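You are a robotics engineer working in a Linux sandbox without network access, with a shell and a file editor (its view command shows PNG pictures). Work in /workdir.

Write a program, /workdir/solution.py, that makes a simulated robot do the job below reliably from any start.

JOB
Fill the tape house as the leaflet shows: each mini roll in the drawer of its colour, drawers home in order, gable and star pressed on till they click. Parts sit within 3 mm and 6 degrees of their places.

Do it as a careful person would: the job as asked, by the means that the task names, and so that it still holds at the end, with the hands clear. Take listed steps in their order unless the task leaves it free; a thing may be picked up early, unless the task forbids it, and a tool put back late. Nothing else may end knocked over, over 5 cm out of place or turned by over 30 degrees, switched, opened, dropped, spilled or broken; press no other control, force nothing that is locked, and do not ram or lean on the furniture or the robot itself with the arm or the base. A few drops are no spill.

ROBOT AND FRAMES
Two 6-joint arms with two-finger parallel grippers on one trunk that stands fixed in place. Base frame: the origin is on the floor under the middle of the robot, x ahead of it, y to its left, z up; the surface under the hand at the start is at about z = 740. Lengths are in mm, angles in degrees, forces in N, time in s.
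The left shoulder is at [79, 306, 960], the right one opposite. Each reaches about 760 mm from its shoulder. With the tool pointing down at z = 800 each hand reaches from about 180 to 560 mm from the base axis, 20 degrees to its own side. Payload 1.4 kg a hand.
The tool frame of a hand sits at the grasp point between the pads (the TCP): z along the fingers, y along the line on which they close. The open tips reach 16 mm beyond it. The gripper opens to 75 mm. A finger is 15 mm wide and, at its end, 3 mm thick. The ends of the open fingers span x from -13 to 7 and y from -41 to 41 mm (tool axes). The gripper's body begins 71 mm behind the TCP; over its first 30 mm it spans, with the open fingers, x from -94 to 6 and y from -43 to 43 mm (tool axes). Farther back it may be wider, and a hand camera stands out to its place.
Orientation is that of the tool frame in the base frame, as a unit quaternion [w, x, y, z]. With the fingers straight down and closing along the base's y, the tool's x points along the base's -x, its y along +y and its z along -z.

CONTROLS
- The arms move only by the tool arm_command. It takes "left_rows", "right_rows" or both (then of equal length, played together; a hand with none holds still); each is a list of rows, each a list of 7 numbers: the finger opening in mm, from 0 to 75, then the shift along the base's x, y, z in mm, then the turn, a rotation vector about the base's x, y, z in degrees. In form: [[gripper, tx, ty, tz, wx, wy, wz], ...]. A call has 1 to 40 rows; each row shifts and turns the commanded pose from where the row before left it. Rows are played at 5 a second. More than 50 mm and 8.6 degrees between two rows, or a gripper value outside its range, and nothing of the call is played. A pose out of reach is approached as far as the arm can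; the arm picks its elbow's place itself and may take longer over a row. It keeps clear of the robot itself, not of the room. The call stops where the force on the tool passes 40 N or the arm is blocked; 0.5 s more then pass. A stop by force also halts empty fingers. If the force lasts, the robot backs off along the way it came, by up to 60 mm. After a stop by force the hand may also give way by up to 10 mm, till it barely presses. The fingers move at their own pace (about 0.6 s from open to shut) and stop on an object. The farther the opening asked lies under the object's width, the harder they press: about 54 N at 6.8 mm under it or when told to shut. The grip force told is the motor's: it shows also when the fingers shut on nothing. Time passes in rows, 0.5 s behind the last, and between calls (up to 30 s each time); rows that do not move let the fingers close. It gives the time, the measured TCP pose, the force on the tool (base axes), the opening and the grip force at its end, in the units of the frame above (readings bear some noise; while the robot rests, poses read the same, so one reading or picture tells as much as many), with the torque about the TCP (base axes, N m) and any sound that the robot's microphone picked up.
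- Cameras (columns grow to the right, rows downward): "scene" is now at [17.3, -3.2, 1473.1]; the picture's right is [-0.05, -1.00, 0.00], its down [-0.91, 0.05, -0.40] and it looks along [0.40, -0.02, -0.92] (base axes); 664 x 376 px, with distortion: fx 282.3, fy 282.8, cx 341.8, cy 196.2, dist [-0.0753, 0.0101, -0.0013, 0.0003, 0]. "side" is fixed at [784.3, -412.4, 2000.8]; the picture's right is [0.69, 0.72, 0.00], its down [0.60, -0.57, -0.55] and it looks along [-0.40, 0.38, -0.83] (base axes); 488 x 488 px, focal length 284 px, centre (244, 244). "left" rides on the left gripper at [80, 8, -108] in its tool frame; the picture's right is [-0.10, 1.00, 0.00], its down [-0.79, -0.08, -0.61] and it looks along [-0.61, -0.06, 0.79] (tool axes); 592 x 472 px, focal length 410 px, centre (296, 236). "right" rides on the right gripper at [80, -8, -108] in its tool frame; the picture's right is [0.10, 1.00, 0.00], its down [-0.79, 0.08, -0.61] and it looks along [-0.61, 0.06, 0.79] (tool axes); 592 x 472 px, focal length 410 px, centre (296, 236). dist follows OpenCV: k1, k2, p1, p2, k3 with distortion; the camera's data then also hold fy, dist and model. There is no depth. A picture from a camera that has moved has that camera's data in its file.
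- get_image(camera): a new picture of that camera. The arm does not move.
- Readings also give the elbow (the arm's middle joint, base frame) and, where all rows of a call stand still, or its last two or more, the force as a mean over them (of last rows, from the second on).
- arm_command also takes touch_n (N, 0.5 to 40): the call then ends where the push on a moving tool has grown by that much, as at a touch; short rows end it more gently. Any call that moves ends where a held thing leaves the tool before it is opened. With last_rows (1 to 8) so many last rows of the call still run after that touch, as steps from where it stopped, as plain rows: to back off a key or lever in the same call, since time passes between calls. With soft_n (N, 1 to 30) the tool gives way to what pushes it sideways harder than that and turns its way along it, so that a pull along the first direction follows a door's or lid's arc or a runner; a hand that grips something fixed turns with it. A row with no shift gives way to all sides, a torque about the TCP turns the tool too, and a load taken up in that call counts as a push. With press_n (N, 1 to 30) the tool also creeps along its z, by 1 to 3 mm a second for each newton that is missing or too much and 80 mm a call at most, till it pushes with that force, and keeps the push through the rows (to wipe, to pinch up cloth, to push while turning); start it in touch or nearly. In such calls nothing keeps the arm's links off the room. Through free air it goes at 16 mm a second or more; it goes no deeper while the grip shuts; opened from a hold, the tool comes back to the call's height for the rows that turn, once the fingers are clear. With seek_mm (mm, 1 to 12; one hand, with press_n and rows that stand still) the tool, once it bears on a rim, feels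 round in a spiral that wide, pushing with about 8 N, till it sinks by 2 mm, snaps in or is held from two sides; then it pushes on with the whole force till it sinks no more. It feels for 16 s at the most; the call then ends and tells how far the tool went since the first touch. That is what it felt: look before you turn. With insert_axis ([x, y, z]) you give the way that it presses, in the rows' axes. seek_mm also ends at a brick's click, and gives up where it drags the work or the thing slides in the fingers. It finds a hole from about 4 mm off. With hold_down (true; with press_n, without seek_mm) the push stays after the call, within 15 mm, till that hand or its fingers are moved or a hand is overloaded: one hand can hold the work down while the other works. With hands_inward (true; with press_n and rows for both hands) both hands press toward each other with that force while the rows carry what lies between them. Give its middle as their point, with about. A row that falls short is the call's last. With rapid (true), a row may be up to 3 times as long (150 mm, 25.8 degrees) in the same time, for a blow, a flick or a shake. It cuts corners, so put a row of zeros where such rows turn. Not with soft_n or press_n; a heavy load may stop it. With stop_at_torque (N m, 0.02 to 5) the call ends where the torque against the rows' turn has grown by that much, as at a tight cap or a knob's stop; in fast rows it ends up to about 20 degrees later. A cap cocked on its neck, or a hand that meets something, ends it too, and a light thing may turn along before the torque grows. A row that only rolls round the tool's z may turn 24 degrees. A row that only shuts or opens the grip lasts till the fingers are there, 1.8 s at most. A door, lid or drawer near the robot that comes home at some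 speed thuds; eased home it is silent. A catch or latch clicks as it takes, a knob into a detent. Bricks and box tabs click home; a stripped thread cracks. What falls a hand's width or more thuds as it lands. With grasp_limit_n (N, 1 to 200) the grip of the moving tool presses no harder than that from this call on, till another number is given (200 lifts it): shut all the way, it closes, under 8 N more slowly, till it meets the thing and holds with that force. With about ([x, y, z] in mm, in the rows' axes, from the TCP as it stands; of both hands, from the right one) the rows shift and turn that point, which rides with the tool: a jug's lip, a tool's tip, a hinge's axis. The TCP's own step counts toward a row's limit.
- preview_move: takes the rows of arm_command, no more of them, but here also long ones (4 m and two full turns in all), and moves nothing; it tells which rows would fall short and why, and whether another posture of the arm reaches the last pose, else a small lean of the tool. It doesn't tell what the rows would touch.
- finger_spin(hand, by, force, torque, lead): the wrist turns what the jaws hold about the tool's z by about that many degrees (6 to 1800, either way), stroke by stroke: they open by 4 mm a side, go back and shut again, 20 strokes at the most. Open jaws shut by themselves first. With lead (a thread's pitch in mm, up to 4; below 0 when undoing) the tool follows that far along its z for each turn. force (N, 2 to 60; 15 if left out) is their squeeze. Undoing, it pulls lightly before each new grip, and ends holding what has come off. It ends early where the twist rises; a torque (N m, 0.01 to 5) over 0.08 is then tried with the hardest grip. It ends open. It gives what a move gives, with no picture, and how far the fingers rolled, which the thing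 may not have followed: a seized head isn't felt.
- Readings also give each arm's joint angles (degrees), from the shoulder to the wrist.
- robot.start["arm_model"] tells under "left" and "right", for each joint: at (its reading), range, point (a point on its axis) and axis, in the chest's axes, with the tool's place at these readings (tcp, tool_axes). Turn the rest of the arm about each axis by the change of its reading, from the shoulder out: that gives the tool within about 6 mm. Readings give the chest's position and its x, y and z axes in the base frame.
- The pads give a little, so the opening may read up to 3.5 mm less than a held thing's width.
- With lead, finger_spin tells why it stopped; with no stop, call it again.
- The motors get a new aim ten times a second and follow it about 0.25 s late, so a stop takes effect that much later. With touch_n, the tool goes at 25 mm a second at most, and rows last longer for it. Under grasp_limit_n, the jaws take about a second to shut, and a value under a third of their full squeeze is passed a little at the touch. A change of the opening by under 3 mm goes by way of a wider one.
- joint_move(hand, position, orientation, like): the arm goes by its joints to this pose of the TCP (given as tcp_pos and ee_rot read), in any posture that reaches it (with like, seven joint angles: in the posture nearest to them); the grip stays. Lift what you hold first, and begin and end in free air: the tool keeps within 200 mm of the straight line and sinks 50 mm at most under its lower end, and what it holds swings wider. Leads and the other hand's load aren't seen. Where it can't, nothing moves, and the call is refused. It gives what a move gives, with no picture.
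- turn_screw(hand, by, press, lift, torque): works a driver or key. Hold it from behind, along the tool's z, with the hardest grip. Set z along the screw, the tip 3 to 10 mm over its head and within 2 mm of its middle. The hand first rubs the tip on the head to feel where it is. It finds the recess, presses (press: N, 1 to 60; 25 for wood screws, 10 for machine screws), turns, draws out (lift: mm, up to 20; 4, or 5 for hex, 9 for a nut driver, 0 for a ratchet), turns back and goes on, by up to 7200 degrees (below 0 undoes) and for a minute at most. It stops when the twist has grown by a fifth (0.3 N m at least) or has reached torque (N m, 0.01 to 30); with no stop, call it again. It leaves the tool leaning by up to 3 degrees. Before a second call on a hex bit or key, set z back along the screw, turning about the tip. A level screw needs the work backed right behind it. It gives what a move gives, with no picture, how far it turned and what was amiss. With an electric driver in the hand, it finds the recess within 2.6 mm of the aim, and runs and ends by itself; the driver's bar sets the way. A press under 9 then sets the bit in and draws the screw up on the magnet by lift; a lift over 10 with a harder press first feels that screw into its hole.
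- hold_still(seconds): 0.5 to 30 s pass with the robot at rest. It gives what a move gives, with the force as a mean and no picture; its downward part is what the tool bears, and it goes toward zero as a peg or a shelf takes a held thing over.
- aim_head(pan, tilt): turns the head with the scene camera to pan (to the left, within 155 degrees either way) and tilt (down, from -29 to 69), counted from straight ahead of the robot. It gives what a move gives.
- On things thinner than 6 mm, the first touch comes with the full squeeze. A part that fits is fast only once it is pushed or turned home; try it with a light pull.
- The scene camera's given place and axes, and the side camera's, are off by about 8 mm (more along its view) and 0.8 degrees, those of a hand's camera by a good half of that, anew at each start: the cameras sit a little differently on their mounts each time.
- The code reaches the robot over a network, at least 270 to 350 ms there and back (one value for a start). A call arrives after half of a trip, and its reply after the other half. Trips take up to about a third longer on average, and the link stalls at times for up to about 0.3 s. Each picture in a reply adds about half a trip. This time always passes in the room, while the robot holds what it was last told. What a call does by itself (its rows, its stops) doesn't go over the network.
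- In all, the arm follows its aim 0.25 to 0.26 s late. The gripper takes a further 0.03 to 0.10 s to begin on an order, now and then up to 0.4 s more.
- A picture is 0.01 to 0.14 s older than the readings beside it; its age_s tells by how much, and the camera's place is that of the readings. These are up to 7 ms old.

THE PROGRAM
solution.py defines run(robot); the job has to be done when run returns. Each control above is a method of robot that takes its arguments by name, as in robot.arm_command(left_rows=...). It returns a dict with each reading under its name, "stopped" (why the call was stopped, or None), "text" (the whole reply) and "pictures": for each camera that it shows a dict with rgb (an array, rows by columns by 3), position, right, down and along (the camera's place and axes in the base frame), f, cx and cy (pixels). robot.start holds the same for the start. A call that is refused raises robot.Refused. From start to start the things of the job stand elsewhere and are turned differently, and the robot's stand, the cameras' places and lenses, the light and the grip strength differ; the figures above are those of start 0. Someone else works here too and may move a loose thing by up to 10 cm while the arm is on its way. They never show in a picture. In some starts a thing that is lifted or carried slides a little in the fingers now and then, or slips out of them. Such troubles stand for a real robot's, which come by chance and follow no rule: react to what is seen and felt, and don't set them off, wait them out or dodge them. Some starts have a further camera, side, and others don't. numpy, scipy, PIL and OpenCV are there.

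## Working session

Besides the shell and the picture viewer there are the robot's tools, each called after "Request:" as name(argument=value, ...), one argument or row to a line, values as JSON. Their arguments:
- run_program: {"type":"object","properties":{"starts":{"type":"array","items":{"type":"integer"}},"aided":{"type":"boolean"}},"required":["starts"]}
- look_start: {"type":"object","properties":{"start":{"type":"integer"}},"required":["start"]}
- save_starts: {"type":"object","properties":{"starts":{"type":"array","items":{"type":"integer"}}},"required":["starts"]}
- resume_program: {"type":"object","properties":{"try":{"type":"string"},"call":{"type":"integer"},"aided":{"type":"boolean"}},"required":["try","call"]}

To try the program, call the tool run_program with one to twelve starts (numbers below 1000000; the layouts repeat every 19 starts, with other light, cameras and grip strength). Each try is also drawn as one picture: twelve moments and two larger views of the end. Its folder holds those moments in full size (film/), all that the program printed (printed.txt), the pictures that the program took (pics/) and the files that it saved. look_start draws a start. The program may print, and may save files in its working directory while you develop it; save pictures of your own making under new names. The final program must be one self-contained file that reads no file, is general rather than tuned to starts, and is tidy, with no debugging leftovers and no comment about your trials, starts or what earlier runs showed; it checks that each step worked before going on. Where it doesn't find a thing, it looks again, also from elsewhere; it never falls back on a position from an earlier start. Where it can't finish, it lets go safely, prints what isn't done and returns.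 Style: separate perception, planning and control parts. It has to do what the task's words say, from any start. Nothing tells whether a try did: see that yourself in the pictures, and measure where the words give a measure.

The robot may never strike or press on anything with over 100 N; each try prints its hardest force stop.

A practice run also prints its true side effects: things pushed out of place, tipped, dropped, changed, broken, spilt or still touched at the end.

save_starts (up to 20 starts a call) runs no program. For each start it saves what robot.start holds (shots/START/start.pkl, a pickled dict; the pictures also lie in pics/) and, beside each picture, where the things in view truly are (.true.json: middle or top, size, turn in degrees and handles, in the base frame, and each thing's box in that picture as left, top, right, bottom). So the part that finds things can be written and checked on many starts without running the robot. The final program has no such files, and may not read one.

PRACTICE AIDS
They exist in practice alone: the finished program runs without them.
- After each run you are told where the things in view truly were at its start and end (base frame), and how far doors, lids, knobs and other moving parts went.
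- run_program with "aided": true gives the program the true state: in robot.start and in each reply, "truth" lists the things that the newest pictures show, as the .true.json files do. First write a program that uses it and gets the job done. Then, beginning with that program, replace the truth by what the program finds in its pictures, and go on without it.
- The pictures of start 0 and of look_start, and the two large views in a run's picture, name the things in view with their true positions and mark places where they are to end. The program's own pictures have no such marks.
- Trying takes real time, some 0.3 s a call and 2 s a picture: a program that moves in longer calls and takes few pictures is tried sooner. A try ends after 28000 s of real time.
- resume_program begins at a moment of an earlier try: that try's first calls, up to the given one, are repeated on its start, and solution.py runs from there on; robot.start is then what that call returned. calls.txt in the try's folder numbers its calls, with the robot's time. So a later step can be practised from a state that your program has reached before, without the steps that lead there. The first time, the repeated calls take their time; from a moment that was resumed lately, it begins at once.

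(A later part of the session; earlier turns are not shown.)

```bash
cd /workdir/dev/src; cat 64_moves.py; cat ../rec.py ../e20.py
```

```text
# =============================================================================
# Planning: how to take a thing, and where to carry or slide it
# =============================================================================

class Grasp(NamedTuple):
    """The tool's pose in a thing's frame. With no width, the shut fingers push or hook the thing.

    The fingers come down to where they would hold the thing if it were displaced. Closing askew, they swivel it;
    the hand may pull back meanwhile, to keep it off what stands behind. A grasp may need some bend in the elbow,
    and a free sight of the thing from some height.
    """

    seat: np.ndarray
    width: float
    lift: float
    cost: float = 0.0
    displacement: np.ndarray = np.eye(4)
    spare: float = 20.0
    pull: float = 0.0
    bend: float = 0.0
    sight: float = 1000.0

    @property
    def landing(self):
        return shift(self.pull) @ self.displacement @ self.seat

    @property
    def swivel(self):
        return self.displacement if self.width else np.eye(4)

    @property
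    def opening(self):
        return min(MAX_OPENING, self.width + self.spare) if self.width else 0.0


class Move(NamedTuple):
    cost: float
    arm: ArmModel
    grasp: Grasp
    goal: np.ndarray
    blockers: tuple = ()


def pinch(spot, depth, yaw, tilt):
    """The tool with its pads on a spot, and its tips past that spot by a depth."""
    return shift(*spot) @ pointing(yaw, tilt) @ shift(z=depth - 16.0)


def fingertip(spot, yaw, tilt, roll=0.0):
    """The tool with the front corner of its shut fingers on a spot."""
    return shift(*spot) @ pointing(yaw, tilt, roll) @ shift(-7.0, 0.0, -16.0)


def tilt_cost(tilt):
    """The fingers point back toward the robot only where a thing lies too near it for other grasps."""
    return tilt ** 2 / 60 + 40.0 * (tilt < 0)


def small_grasp(seat, width, lift, cost=0.0):
    return Grasp(seat, width, lift, cost, bend=30.0, sight=lift)


def drawer_grasps():
    for tilt, yaw in itertools.product((0, 15, 30, 40, 47, -18), (0, 180)):
        level = 14 + abs(tilt) / 20
        for back in (0.0, 13.0)[:1 + (tilt > 30)]:
            seat = turn("z", yaw) @ pinch((-back, 0, level + 1), 9.0, 0, tilt)
            yield small_grasp(seat, 48.0, 32.0, tilt_cost(tilt) + back)
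        yield small_grasp(pinch((-5.9, 0, level), 8.0, yaw + 90, tilt), 59.8, 32.0, tilt_cost(tilt) + 12)


def full_holder_grasps():
    for y, tilt, yaw, twist in zip(*grid((0, -18, 18, -40, 40), (20, 35, 47, 54), (90, 270), (0, 18, 27, 36, 47))):
        spot, pull = GABLE_IN_HOLDER @ shift(0, y, 52 - 0.6 * abs(y)), 34.0 * (twist > 0)
        yield Grasp(spot @ pinch((0, 0, 0), 8.0, yaw, tilt), 16.0, 40.0, tilt_cost(tilt) + abs(y) / 4 + 1.5 * twist,
                    shift(-pull) @ spot @ turn("z", twist * np.sign(yaw - 180)) @ inverse(spot), 20.0 + 2 * pull, pull)


GRASPS = {
    FULL_HOLDER: list(full_holder_grasps()),
    ROLL: [small_grasp(pinch((0, 0, 12.5 + tilt / 40), 4.0 + tilt / 30, yaw, tilt), 35.0, 22.0, tilt_cost(tilt))
           for tilt in (0, 15, 30, 40, 48, 52, -18) for yaw in range(0, 360, 20)],
    DRAWER: list(drawer_grasps()),
    HOUSE: [Grasp(pinch((28, y, 87), 12.0, yaw, tilt), 56.0, 32.0, tilt_cost(tilt) + abs(y) / 4)
            for tilt in (0, 15, 30, 45) for yaw in (90, 270) for y in (0, -54, 54, -98, 98)],
    GABLE: [Grasp(pinch((0, 0, 52), 16.0, yaw, tilt), 16.0, 48.0, tilt_cost(tilt) + 2.0 * max(0, 30 - tilt))
            for tilt in (0, 10, 20, 30, 40, 48) for yaw in (90, 270)],
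    BLOCK: [Grasp(pinch((0, 0, 11 + tilt / 12), 6.0, yaw, tilt), 50.0 if yaw % 180 else 60.0, 24.0, tilt_cost(tilt))
            for tilt in (15, 30, 40, 47) for yaw in (0, 90, 180, 270)],
    HOLDER: [Grasp(pinch((0, y, 11 + tilt / 15), 6.0, yaw, tilt), 60.0, 24.0, tilt_cost(tilt) + abs(y) / 8)
             for tilt in (0, 25, 45) for yaw in (90, 270) for y in (0, -100, 100)],
    STAR: [*(Grasp(pinch((0, 0, 36), 12.0, yaw, tilt), 12.0, 45.0, tilt_cost(tilt))
             for tilt in (0, 15, 30, 40, 48) for yaw in (90, 270)),
           *(Grasp(pinch((0, 0, 40.4), 10.0, yaw, tilt), 45.6, 40.0, tilt_cost(tilt))
             for tilt in (0, 15, 30, 40, 48) for yaw in (0, 180))]}
STOWING_GRASP = small_grasp(pinch((-21, 0, 16), 8.0, 0, 33), 48.0, 32.0)
PUSHING_SEAT, PUSHING_OPENING = fingertip((-32.1, 0, 0.3), 0, 51), 26.0
CHECKING_SEATS = {side: shift(-78.0, 20.0 * side, 48.0) @ pointing(-20.0 * side, 20.0) for side in (1, -1)}
# Stages of a drawer's way into its cubby: depth, slant (1 is the full one), and room from the wall and the floor.
BEFORE_CUBBY, POISED, NOSED_IN = (-18.0, 1.0, 4.5, 4.5), (-5.0, 1.0, 4.5, 4.0), (5.0, 1.0, 4.5, 4.0)
ENTRY_YAW, ENTRY_PITCH = 8.5, 14.0
# A roll is put a little behind its drawer's middle, as it creeps forward on the way into the cubby.
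ROLL_AIM = shift(1.5)
OVER_RIM = ROLL_AIM @ shift(z=28.0)


def glides(cubby):
    """The later stages, in two moves. In the lower row, the fingers' backs meet the house's top sooner."""
    depth = 30.0 if cubby[2, 3] > 40 else 25.0
    return ((9.0, 0.85, -2.0, -1.0), (16.0, 0.35, -1.0, -0.5)), ((22.0, 0.1, 0.0, 0.0), (depth, 0.0, 0.75, 0.5))


def entering(cubby, side, depth, slant, wall, floor):
    """A drawer's pose in the house's frame, with its nose up and turned away from the wall on one side."""
    mouth = cubby @ shift(-24.3, side * (24.75 - wall), floor)
    return mouth @ turn("z", -ENTRY_YAW * side * slant) @ turn("y", -ENTRY_PITCH * slant) @ shift(depth - 24, -24 * side)


def strain(arm, tools):
    """A cost that grows as the joints near their limits."""
    joints = arm.solve(tools)
    stretch = 2.0 * (48.0 - joints[..., 2]) + 4.0 * (30.0 - joints[..., 2]).clip(0)
    return np.where(slack(joints) > 2.0, np.maximum(2.0 * (20.0 - slack(joints)), stretch).clip(0), np.inf)


def landing_costs(space, tools, grasps):
    """What it costs to come down from above to each tool pose; infinite where the hand has no room."""
    lifts, openings, bends, sights = np.array([(one.lift, one.opening, one.bend, one.sight) for one in grasps]).T
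    stretch = 36.0 - space.arm.solve(shift(z=lifts) @ tools)[:, 2]
    costs = strain(space.arm, tools) + 40.0 * space.blind(tools) + 4.0 * stretch.clip(0) * (tools[:, 2, 3] > TABLE + 50)
    costs[(space.arm.solve(tools)[:, 2] < bends) | space.blind(tools, sights)] = np.inf
    for mishap in space.arm.mishaps:
        costs += 70.0 * (gap(tools, mishap) < 15) * (np.abs(tools - mishap)[:, :3, :3].max(axis=(1, 2)) < 0.12)
    for share in (0.0, 0.5, 1.0):
        able = np.isfinite(costs)
        room = space.room(shift(z=share * lifts[able]) @ tools[able], openings[able])
        costs[able] += np.where(room > 2.0, 3.0 * (7.0 - room).clip(0), np.inf)
    return costs


def takeable(world, arm, place, grasps, ignore=()):
    """The grasps that an arm can take on a thing at some place, with their costs, the cheapest first."""
    if arm.load or not grasps:
        return []
    costs = landing_costs(Space(world, arm, ignore), place @ np.array([grasp.landing for grasp in grasps]), grasps)
    return sorted(((cost + grasp.cost, grasp) for cost, grasp in zip(costs, grasps) if np.isfinite(cost)),
                  key=lambda option: option[0])


def graspable(world, thing):
    return any(takeable(world, arm, thing.pose, GRASPS[thing.shape]) for arm in world.arms)


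def plan_carry(world, thing, goals, costs, grasps=None):
    """The cheapest way to lift a thing to one of the goals, or None."""
    moves = []
    for arm in world.arms:
        space = Space(world, arm, ignore=world.family(thing))
        for cost, grasp in takeable(world, arm, thing.pose, grasps or GRASPS[thing.shape])[:12]:
            best = np.argsort(costs + strain(arm, goals @ grasp.seat))[:14]
            tools = goals[best] @ grasp.seat
            totals = cost + costs[best] + landing_costs(space, tools, [grasp] * len(best))
            totals += np.abs(arm.solve(tools) - arm.solve(thing.pose @ grasp.seat))[:, 5] / 20
            moves.append(Move(totals.min(), arm, grasp, goals[best[totals.argmin()]]))
    return min((move for move in moves if np.isfinite(move.cost)), key=lambda move: move.cost, default=None)


def free_places(world, thing, shunned):
    """Poses in easy reach where a small thing would stand well clear of the others, with their costs."""
    spots = shift(*grid(np.arange(275.0, 600.0, 25.0), np.arange(-650.0, 651.0, 25.0), [TABLE]))
    reach = np.min([gap(spots, pose(arm.chain.shoulder)) for arm in world.arms], axis=0)
    spots = spots[(reach < 520) & (reach > 230) & (world.inside_rims(spots[:, :3, 3]) > 110)]
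    others = placed(other for other in world.things if other.root is other and other is not thing)
    rim = carry(spots, prism([*circle(thing.shape.bulk.radius, 12), (0, 0)], 2, [8.0]))
    room = np.minimum(room_among(others, rim), room_among(shunned, rim) + 10)
    costs = gap(spots, thing.pose) / 6 + 2.0 * (28.0 - room).clip(0)
    best = [k for k in np.argsort(costs) if room[k] > 10][:24]
    yaws = np.arange(-180.0, 180.0, 30.0)
    return (spots[best, None] @ turn("z", yaws)).reshape(-1, 4, 4), np.add.outer(costs[best], np.abs(yaws) / 12).ravel()


def partway(start, goals, shares):
    """Poses on the table that lie some share of the way from a start to goals."""
    x, y, z = (start[:3, 3] + np.multiply.outer(shares, goals[..., :3, 3] - start[:3, 3])).T
    return upright(x, y, z, yaw_of(start) + shares * wrap(yaw_of(goals) - yaw_of(start)))


def sweep(shape, start, goal):
    """The poses through which a shape slides."""
    length = gap(start, goal) + shape.bulk.radius * np.radians(abs(wrap(yaw_of(goal) - yaw_of(start))))
    return partway(start, goal, np.linspace(0, 1, int(length / 20) + 3))


def course(thing, move):
    """The poses through which a thing slides in a move, and those of the tool."""
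    grasp, corners = move.grasp, (thing.pose, thing.pose @ move.grasp.swivel, move.goal)
    poses = np.vstack([sweep(thing.shape, *ends) for ends in zip(corners, corners[1:])])
    return poses, sweep(thing.shape, thing.pose @ grasp.displacement, move.goal) @ grasp.seat


def plan_slide(world, thing, choices, score, least_gain, ignore=()):
    """The slide over the table that lowers a score most, or None. Choices are grasps, each with its goals.

    Small parts that can be lifted away do not bar a slide; they are listed as its blockers.
    """
    family = world.family(thing)
    loose = [other for other in world.things if other.root is other and other.shape in SMALL and other is not thing
             and gap(other.pose, thing.pose) < 400 and graspable(world, other)]
    ignored = [member for other in (*loose, *ignore) for member in world.family(other)]
    fixed = placed(other for other in world.things if other not in ignored + family)
    place, skin, now = thing.pose, skin_of(family, thing.pose), score(thing.pose[None])[0]
    needed = min(6.0, room_among(fixed, carry(place[None], skin))[0] - 1.0)

    @functools.cache
    def clear_between(*ends):
        points = carry(sweep(thing.shape, *(np.frombuffer(end).reshape(4, 4) for end in ends)), skin)
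        return room_among(fixed, points).min() > needed and world.inside_rims(points).min() > 0

    def fits(start, goal):
        return clear_between(start.tobytes(), goal.tobytes())

    scores_of = {key: score(goals) for key, goals in {id(goals): goals for _, goals in choices}.items()}
    goals_of = {id(grasp): goals for grasp, goals in choices if scores_of[id(goals)].min() < now - least_gain}
    grasps = [grasp for grasp, _ in choices if id(grasp) in goals_of and fits(place, place @ grasp.swivel)]
    options = []
    for arm in world.arms:
        for cost, grasp in takeable(world, arm, place, grasps, ignored + family * (thing.shape in SMALL))[:40]:
            goals = goals_of[id(grasp)]
            scores = scores_of[id(goals)]
            strains = [strain(arm, partway(place @ grasp.displacement, goals, share) @ grasp.seat)
                       for share in (0.25, 0.5, 1.0)]
            totals = np.where(scores < now - least_gain, scores + (cost + np.max(strains, axis=0)) / 3, np.inf)
            options += [Move(total, arm, grasp, goal) for total, goal in zip(totals, goals) if np.isfinite(total)]
    moves = []
    options.sort(key=lambda move: move.cost)
    for move in itertools.islice((move for move in options if fits(place @ move.grasp.swivel, move.goal)), 150):
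        poses, tools = course(thing, move)
        tools = np.vstack([tools, shift(z=move.grasp.lift) @ tools[-1:]])
        space = Space(world, move.arm, ignored + family)
        if space.room(tools, move.grasp.opening).min() > 2.0 and np.ptp(np.diff(move.arm.solve(tools), axis=0)) < 90:
            hand = space.balls(tools, move.arm.solve(tools), np.full(len(tools), move.grasp.opening))
            blockers = tuple(other for other in loose if room_among(placed([other]), *hand).min() < 4
                             or space.blind(tools[:1], move.grasp.lift, placed([other]))[0]
                             or room_among([(thing.shape, p) for p in poses], skin_of([other], np.eye(4))[None]) < 7)
            moves.append(move._replace(cost=move.cost + 25.0 * len(blockers), blockers=blockers))
        if len(moves) > 10:
            break
    return min(moves, key=lambda move: move.cost, default=None)


def outward(world, thing):
    """A thing's place, headed away from the nearer shoulder."""
    shoulder = min((arm.chain.shoulder for arm in world.arms), key=lambda spot: gap(pose(spot), thing.pose))
    return upright(*thing.pose[:3, 3], np.degrees(np.arctan2(*(thing.pose[:2, 3] - shoulder[:2])[::-1])))


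def steps_around(*lengths):
    angles, ways = grid(np.arange(0.0, 360.0, 15.0), lengths)
    return shift(ways * np.cos(np.radians(angles)), ways * np.sin(np.radians(angles)))


def core_hooks(roll, heading):
    """Ways to put the shut fingers into a far roll's core, each with the goals that it may be drawn to."""
    goals = steps_around(25.0, 45.0, 70.0) @ roll.pose
    for yaw, tilt, spin in zip(*grid((-20, 0, 20), (35, 45, 50, 53, 56, 60), (0, -40, 40, -75, 75, -100, 100))):
        for rank, depth in enumerate((7.0, 5.5, 4.0)):
            tool, size = dipped(pointing(yaw, tilt, spin), 15.0, depth)
            spare = CORE - size
            if spare > 0.5:
                cost = tilt_cost(tilt) + abs(spin) / 8 + 5.0 * max(0.0, 3 - spare) + 10.0 * rank
                seat = inverse(roll.pose) @ heading @ shift(-max(0.0, spare - 3)) @ tool
                yield Grasp(seat, 0.0, 20.0, cost, sight=0.0), goals


def wall_pinches(drawer, heading):
    """Ways to pinch a far drawer's wall at a near corner, each with the goals that it may be drawn to."""
    for face, side, twist in zip(*grid((0, 90, 180, 270), (1, -1), (0, 12, 24, 36))):
        crossing = turn("z", face) @ upright(-21.0, side * 15.5, 26.0, -side * twist)
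        if abs(wrap(yaw_of(drawer.pose @ crossing) - yaw_of(heading))) > 35:
            continue
        goals = steps_around(25.0, 45.0, 70.0, 100.0, 140.0) @ drawer.pose @ turn("z", -side * twist)
        for past, tilt in zip(*grid((7.0, 9.0, 12.0, 16.0), (40, 46, 51, 54, 57, 60))):
            depth = min(11.0, past / math.tan(math.radians(tilt)) - 0.02 * past ** 2 + 1.0)
            opening = (8.5 + past * math.sin(math.radians(twist))) / math.cos(math.radians(twist)) + 4.0
            landing = crossing @ fingertip((past, side * (opening / 2 + 1.6), -depth), 0, tilt)
            seat = turn("z", face) @ fingertip((past - 21.0, side * 22.5, 26.0 - depth), 0, tilt)
            cost = tilt_cost(tilt) + twist / 2 + 400.0 / past
            yield Grasp(seat, 3.0, 20.0, cost, landing @ inverse(seat), opening - 3.0, sight=0.0), goals


def dipped(tool, rim, depth):
    """A turned tool with its shut fingers sunk below the middle of a rim, and the radius that they take up there."""
    points = carry(tool, HOOK_POINTS)
    sunk = points[points[:, 2] < points[:, 2].min() + depth]
    middle = (sunk.min(axis=0) + sunk.max(axis=0)) / 2
    return pose((0, 0, rim - depth / 2) - middle) @ tool, np.linalg.norm((sunk - middle)[:, :2], axis=1).max()


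HOOK_POINTS = np.vstack([finger.bulk.surface(1.5) for finger in FINGERS.values()])
HOOK_POINTS = HOOK_POINTS[HOOK_POINTS[:, 2] > -12]


def remoteness(world, places, shyness=2.0):
    """How hard a small part is to get at: its distance from the nearer shoulder, and more behind a large thing."""
    ways = np.array([arm.chain.shoulder for arm in world.arms])[:, None] * (1, 1, 0) - places[:, :3, 3] * (1, 1, 0)
    way = ways[np.linalg.norm(ways, axis=2).argmin(axis=0), np.arange(len(places))]
    reach = np.linalg.norm(way, axis=1)
    line = places[:, None, :3, 3] + (way / reach[:, None])[:, None] * np.arange(0, 150, 15)[:, None]
    large = placed(thing for thing in world.things if thing.shape not in SMALL)
    hidden = (36.0 - room_among(large, line + (0, 0, 8))).clip(0, 60)
    return np.maximum(reach, 560 + reach / 20) + shyness * hidden


def awkwardness(places, holds):
    """How hard a thing is to take at these places, by the best of some holds (arms, each with a grasp)."""
    return np.min([grasp.cost / 3 + 3.0 * (15.0 - slack(arm.solve(places @ grasp.seat))).clip(0)
                   for arm, grasp in holds], axis=0)


def pushes(thing):
    """Ways to push a long thing, each with its goals: straight on by its middle, or swung by one end."""
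    front, back = thing.shape.bulk.bounds[:, 0]
    for face, end in zip(*grid((0, 180), (0, 1, -1))):
        middle = shift((front + back) / 2) @ turn("z", face)
        swung = shift(y=-end * 70.0) @ turn("z", -end * np.arange(10.0, 66.0, 5.0)) @ shift(y=end * 70.0)
        goals = thing.pose @ middle @ (swung if end else shift(np.arange(10.0, 170.0, 10.0))) @ inverse(middle)
        for yaw, tilt in zip(*grid((-35, 0, 35), (30, 38, 46, 52, 57))):
            tip = (front - back) / 2 - 15.0 * math.cos(math.radians(tilt)) + 3.0, end * 100, 4.0
            cost = 40.0 * abs(end) + tilt_cost(tilt) + abs(yaw) / 2
            yield Grasp(middle @ fingertip(tip, yaw, tilt), 0.0, 30.0, cost, middle @ shift(-11) @ inverse(middle)), goals


def shoves(world, thing, home):
    """All ways to slide a large thing, with goals around its place and around a home."""
    x, y, yaw = grid((0, -40, -80, -140, 40, 80, 140), (0, -50, 50, -110, 110), np.arange(-90, 91, 15))
    goals = shift(x, y) @ thing.pose @ turn("z", yaw)
    x, y, yaw = grid((0, -30, -70, -110, -150, 30, 70, 120), (0, -35, 35, -90, 90), np.arange(-180, 180, 15))
    middle = shift(thing.shape.bulk.centre[0])
    goals = np.vstack([goals, shift(x, y) @ home @ middle @ turn("z", yaw) @ inverse(middle)])
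    goals = goals[np.abs(wrap(yaw_of(goals) - yaw_of(thing.pose))) < 130]
    grasps = GRASPS.get(world.sought_as(thing)) or GRASPS[thing.shape]
    return [(grasp, goals) for grasp in grasps] + ([] if thing.shape is BLOCK else list(pushes(thing)))


def zone(points, height):
    """The patch of the table that lies under those of some points that are lower than a height, as an obstacle."""
    spots = points[points[..., 2] < TABLE + height][:, :2]
    spots = (spots[:, None] + circle(10.0, 6)).reshape(-1, 2).round(-1)
    return Shape([prism(spots[ConvexHull(spots).vertices], 2, (-200, 200))], 1000.0), shift(z=TABLE)


def swept(world, thing, move, height):
    """The zone through which a thing and the hand pass in a slide."""
    poses, tools = course(thing, move)
    hand, radii = Space(world, move.arm).balls(tools, move.arm.solve(tools), np.full(len(tools), move.grasp.opening))
    hand[..., 2] -= radii
    return zone(np.vstack([*hand, *carry(poses, thing.shape.skin)]), height)


def intrusion(zones, shape, places):
    """How deep a shape at each of these places lies in some zones."""
    points = carry(places, shape.skin[::5])
    depths = [(8.0 - area.bulk.distance(carry(inverse(place), points.reshape(-1, 3)))).clip(0) for area, place in zones]
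    depths = np.sum(depths, axis=0).reshape(len(places), -1)
    return depths.max(axis=1) + 2.0 * depths.mean(axis=1)


# ---- dev only: recorder ----
import pickle, time, traceback, zlib
np.set_printoptions(precision=1, suppress=True, linewidth=200)
class Rec:
    def __init__(s, robot):
        s.robot = robot; s.start = robot.start; s.Refused = robot.Refused; s.n = 0; s.t = 0
        s.f = open('log.pkl', 'wb'); s.out = open('notes.txt', 'w'); s.put('start', {}, robot.start)
    def put(s, name, kw, r):
        d = {k: v for k, v in r.items() if k not in ('arm_model', 'pictures')}
        d['pictures'] = {c: {k: (zlib.crc32(np.ascontiguousarray(v).tobytes()) if k == 'rgb' else v) for k, v in p.items()} for c, p in r.get('pictures', {}).items()}
        s.last = r; s.t = r.get('t', s.t)
        pickle.dump((name, kw, d), s.f); s.f.flush()
    def note(s, *a):
        print('[%d %.0f]' % (s.n, s.t), *a, file=s.out, flush=True)
    def __getattr__(s, name):
        def call(**kw):
            r = getattr(s.robot, name)(**kw); s.n += 1; s.put(name, kw, r); return r
        return call
def true_pose(t):
    return upright(t['centre'][0], t['centre'][1], 740, t['yaw'] + 90.) @ shift({'little drawer': 6, 'plywood house': -41.7}.get(t['name'], 0))
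def run(robot):
    global REC, note
    REC = robot if hasattr(type(robot), 'note') else Rec(robot); note = REC.note
    try: main(REC)
    except Exception:
        note(traceback.format_exc()); print(traceback.format_exc().splitlines()[-1])
    print('calls', REC.n, 't', REC.t, 'cpu %.0f' % time.process_time())
def dump(world, name):
    pickle.dump(([(NOUNS[t.shape],t.pose,t.seen,t.colour,t.side_votes) for t in world.things],[a.faults for a in world.arms],world.rims),open(name,'wb'))
def _short(a):
    if isinstance(a,Thing): return str(a)
    if isinstance(a,Arm): return a.name
    if isinstance(a,Move): return 'Move(%s c%.0f w%.0f tilt%.0f tw%.0f@%.0f -> %s yaw%.0f %s)'%(a.arm.name,a.cost,a.grasp.width,180-lean_of(a.grasp.seat),yaw_of(a.grasp.displacement),a.grasp.seat[1,3],a.goal[:2,3].round(),yaw_of(a.goal),[str(b) for b in a.blockers])
    if isinstance(a,Grasp): return 'Grasp(w%.0f tilt%.0f)'%(a.width,180-lean_of(a.seat))
    if isinstance(a,Shape): return NOUNS[a]
    return a if isinstance(a,(str,int)) else ''
def _traced(name,f):
    def g(*a,**k):
        note(name,*[s for s in map(_short,a) if s!=''])
        return f(*a,**k)
    return g
def trace(*names):
    for n in names:
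        if '.' in n: c,m=n.split('.');setattr(globals()[c],m,_traced(m,getattr(globals()[c],m)))
        else: globals()[n]=_traced(n,globals()[n])
_watch=watch
def watch(arm,*things,**k):
    try: _watch(arm,*things,**k)
    finally: note('   see',*['%s %s m%d%s'%(t,'%.2f/%.2f'%(t.sighting.support,t.sighting.share) if t.sighting else None,t.missed,' '+str(to_step(inverse(t.seat)@t.place)) if t.bearer else '') for t in things])
_straight=Arm.straight
def straight(s,*goals,**k):
    r=_straight(s,*goals,**k);e=to_step(pose(-goals[-1][:3,3])@s.pose@inverse(goals[-1])@pose(goals[-1][:3,3]))
    note('   str err',e,'w%.1f'%s.opening,r.get('heard',''));return r
Arm.straight=straight
_Tinit=Trouble.__init__
def _ti(s,*a): note('!!',*a);_Tinit(s,*a)
Trouble.__init__=_ti
_nudge=Arm.nudge
def nudge(s,goal,spot,lever):
    e=lambda:(carry(s.pose,spot)-carry(goal,spot));a=s.aim;b=e();_nudge(s,goal,spot,lever);note('   nudge',b,'->',e(),'J',[k+1 for k in range(6) if abs(s.aim-a)[k]>1e-6])
Arm.nudge=nudge
_feel=Entry.feel
def feel(s,*st):
    r=_feel(s,*st);note('   feel',st[-1],'-> %.1f'%r[0],np.array(r[1]));return r
Entry.feel=feel
_press=Arm.press
def press(s,tool,spot,force):
    r=_press(s,tool,spot,force);note('   press',force,'|'.join(l for l in r['text'].split('\n') if not l.startswith(('left','right','chest','head','t:'))));return r
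Arm.press=press
_flook=Fitting.look
def flook(s):
    try: _flook(s)
    finally: note('   fit',to_step(inverse(s.bearer.pose@s.seat)@s.part.pose))
Fitting.look=flook
_cen=centred
def centred(r,a):
    note('   off_aim',off_aim(r));return _cen(r,a)
_gu=Job.give_up
def give_up(s): note('GIVE UP',traceback.format_exc()[-900:] if 'Trouble' not in traceback.format_exc().splitlines()[-1] else '');_gu(s)
Job.give_up=give_up
TRACED=('carry_out','slide','pick','set_down','drop_in','centre','Entry.approach','Entry.run','push_home','clasp','release','Job.stow','find','Job.make_way','Job.bring_near','Job.mount','Job.put_back','Fitting.run','Job.inspect','Job.gather')
_wipe=Arm.wipe
def wipe(s,tool,spot,force):
    b=s.pose;r=_wipe(s,tool,spot,force);note('   wipe asked',(tool-b)[:3,3],'went',(s.pose-b)[:3,3],r.get('heard',''));return r
Arm.wipe=wipe
def main(robot):
    trace(*TRACED)
    Job(robot).run()
TRIES=4
```

```bash
cd /workdir/dev; cp -r src src_bak_ctx21; ./e <<'E'
sub('75','''    if thing.shape is DRAWER and arm.world.borne_by(thing):  # A jolt would shift the roll.
        arm.set_grip(0.0, grasp_limit_n=4.0)
''','')
sub('75','''    """Lets the held roll go at a drawer's rim, turned by a yaw in the drawer's frame. Lower, it could tip the drawer."""''',
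 '''    """Lets the held roll go at a drawer's rim, with a yaw in the drawer's frame. Lower, it could tip the drawer."""''')
sub('75','''IN_CUBBY = np.array([2.5, 0.5, 0.25, 0.2, 0.3, 1.0])
IN_DRAWER = np.array([2.3, 2.3, 0.3, 0.3, 0.3, 0.0])


''','')
sub('75','''def leave_in(drawer, roll):''','''# The play of a roll in its drawer, and of a drawer in its cubby.
IN_DRAWER = np.array([2.3, 2.3, 0.3, 0.3, 0.3, 0.0])
IN_CUBBY = np.array([2.5, 0.5, 0.25, 0.2, 0.3, 1.0])


def leave_in(drawer, roll):''')
sub('60','''                legs[a, b] = from_polar(arm, leg)
                if (space.room(legs[a, b], opening, least_slack) < needed.min(axis=1).clip(None, wanted_room))[1:].any():''',
'''                legs[a, b], needed = from_polar(arm, leg), needed.min(axis=1).clip(None, wanted_room)
                if (space.room(legs[a, b], opening, least_slack) < needed)[1:].any():''')
sub('64','''    return mouth @ turn("z", -ENTRY_YAW * side * slant) @ turn("y", -ENTRY_PITCH * slant) @ shift(depth - 24, -24 * side)''',
'''    slanted = mouth @ turn("z", -ENTRY_YAW * side * slant) @ turn("y", -ENTRY_PITCH * slant)
    return slanted @ shift(depth - 24, -24 * side)''')
sub('64','''        for yaw, tilt in zip(*grid((-35, 0, 35), (30, 38, 46, 52, 57))):''','''        run_up = middle @ shift(-11) @ inverse(middle)
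        for yaw, tilt in zip(*grid((-35, 0, 35), (30, 38, 46, 52, 57))):''')
sub('64','''0.0, 30.0, cost, middle @ shift(-11) @ inverse(middle)), goals''','''0.0, 30.0, cost, run_up), goals''')
sub('66','''"""For each goal of a load, the best tool pose and its cost. What the hand cannot undo of a swing, the table does."""''',
'''"""For each goal of a load, the best tool pose and its cost. The table undoes what the hand cannot of a swing."""''')
sub('66','''"""An arm and two poses in the drawer's frame: with a fingertip in a roll's core, and with the roll drawn to its aim."""''',
'''"""An arm and two poses in the drawer's frame: with a fingertip in a roll's core, and with the roll at its aim."""''')
sub('85','''        print(f"Not done: {'; '.join(steps)}." if steps else "The tape house is filled, and gable and star have clicked.")


TRIES = 8
''','''        print(f"Not done: {'; '.join(steps)}." if steps else "The house is filled, and gable and star have clicked.")
''')
sub('85','''class Job:''','''TRIES = 8  # So often a step is tried again.


class Job:''')
sub('85','''            except Trouble:
                if not left:
                    raise
''','''            except Trouble as trouble:
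                if not left:
                    raise
                print(f"Trying again, as {trouble}.")
''')
sub('40','''CLEAR_EDGE = 0.03
EDGE_NOISE = 1.2
TONE_MIX = np.array([[0.4, 0.45, 0.15], [1.0, -1.0, 0.0], [-0.5, -0.5, 1.0]], np.float32)


''','')
sub('40','''def edge_grain(slope_x, slope_y):''','''CLEAR_EDGE = 0.03  # The slope in tone from which an edge counts as clear.
EDGE_NOISE = 1.2  # pixels
SIGHT = 600.0  # So far a hand camera makes things out.
# From the logarithms of red, green and blue to a tone: brightness, redness and blueness.
TONE_MIX = np.array([[0.4, 0.45, 0.15], [1.0, -1.0, 0.0], [-0.5, -0.5, 1.0]], np.float32)


def edge_grain(slope_x, slope_y):''')
sub('40','''SIGHT = 600.0
FINDERS''','''FINDERS''')
E
cat > final.sh <<'E'
cd /workdir; python3 - <<'P'
import glob
open('solution.py','w').write('\n\n'.join(open(f).read().rstrip('\n')+'\n' for f in sorted(glob.glob('dev/src/*.py'))))
P
python3 -c "import solution" && rm -rf __pycache__; awk 'length>120 {print FNR": "length}' solution.py; wc solution.py
E
sh final.sh; cd /workdir; python3 -m pyflakes solution.py 2>&1 | head; python3 - <<'P'
import ast,re,collections
src=open('/workdir/solution.py').read()
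t=ast.parse(src)
names=collections.Counter(re.findall(r'[A-Za-z_]\w*',src))
for n in ast.walk(t):
    if isinstance(n,(ast.FunctionDef,ast.ClassDef)) and names[n.name]<2: print('unused def',n.name)
loads=collections.Counter()
for n in ast.walk(t):
    if isinstance(n,ast.Name) and isinstance(n.ctx,ast.Load): loads[n.id]+=1
    if isinstance(n,ast.Attribute) and isinstance(n.ctx,ast.Load): loads[n.attr]+=1
for n in ast.walk(t):
    if isinstance(n,(ast.FunctionDef,ast.ClassDef)) and not loads[n.name] and not n.name.startswith('__'): print('never loaded',n.name)
    if isinstance(n,ast.Name) and isinstance(n.ctx,ast.Store) and not loads[n.id] and n.id!='_': print('unused var',n.id,n.lineno)
    if isinstance(n,ast.Attribute) and isinstance(n.ctx,ast.Store) and not loads[n.attr]: print('unused attr',n.attr,n.lineno)
for f in ast.walk(t):
    if isinstance(f,ast.FunctionDef):
        l={n.id for n in ast.walk(f) if isinstance(n,ast.Name) and isinstance(n.ctx,ast.Load)}
        for a in f.args.args+f.args.kwonlyargs:
            if a.arg not in l and a.arg!='self': print('unused arg',f.name,a.arg)
        for n in ast.walk(f):
            if isinstance(n,ast.Name) and isinstance(n.ctx,ast.Store) and n.id not in l and n.id!='_': print('unused local',f.name,n.id)
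P
```

```text
  3190  18120 156299 solution.py
python3.13: No module named pyflakes
unused def lean_of
unused def levelled
unused def __str__
never loaded lean_of
never loaded levelled
unused local candidates height
unused local candidates width
```

```bash
cd /workdir/dev; ./e <<'E'
sub('10','''def lean_of(matrix):
    return np.degrees(np.arccos(matrix[..., 2, 2].clip(-1, 1)))


def levelled(matrix):
    return upright(*matrix[:3, 3], yaw_of(matrix))


''','')
sub('40','''        height, width = np.subtract(grain.shape[1:], 2 * self.reach)
''','')
E
cat >> rec.py <<'E'
def lean_of(matrix):
    return np.degrees(np.arccos(matrix[..., 2, 2].clip(-1, 1)))
def levelled(matrix):
    return upright(*matrix[:3, 3], yaw_of(matrix))
E
sh final.sh; cd /workdir; python3 - <<'P'
import ast,builtins,symtable
src=open('solution.py').read()
import solution
def walk(t):
    for s in t.get_symbols():
        if s.is_global() and s.is_referenced() and not hasattr(solution,s.get_name()) and not hasattr(builtins,s.get_name()): print('undefined',s.get_name(),t.get_name())
    for c in t.get_children(): walk(c)
walk(symtable.symtable(src,'s','exec'))
P
rm -rf __pycache__; grep -n "truth\|open(\|print(" solution.py; cp solution.py dev/final_v1.py
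```

```text
  3181  18100 156068 solution.py
undefined k top
undefined colour top
undefined side top
undefined finger top
undefined radius top
undefined x top
undefined length top
undefined tilt top
undefined yaw top
undefined y top
3149:                print(f"Trying again, as {trouble}.")
3173:                print(f"Could not finish {name}, as {error}.")
3177:        print(f"Not done: {'; '.join(steps)}." if steps else "The house is filled, and gable and star have clicked.")
```

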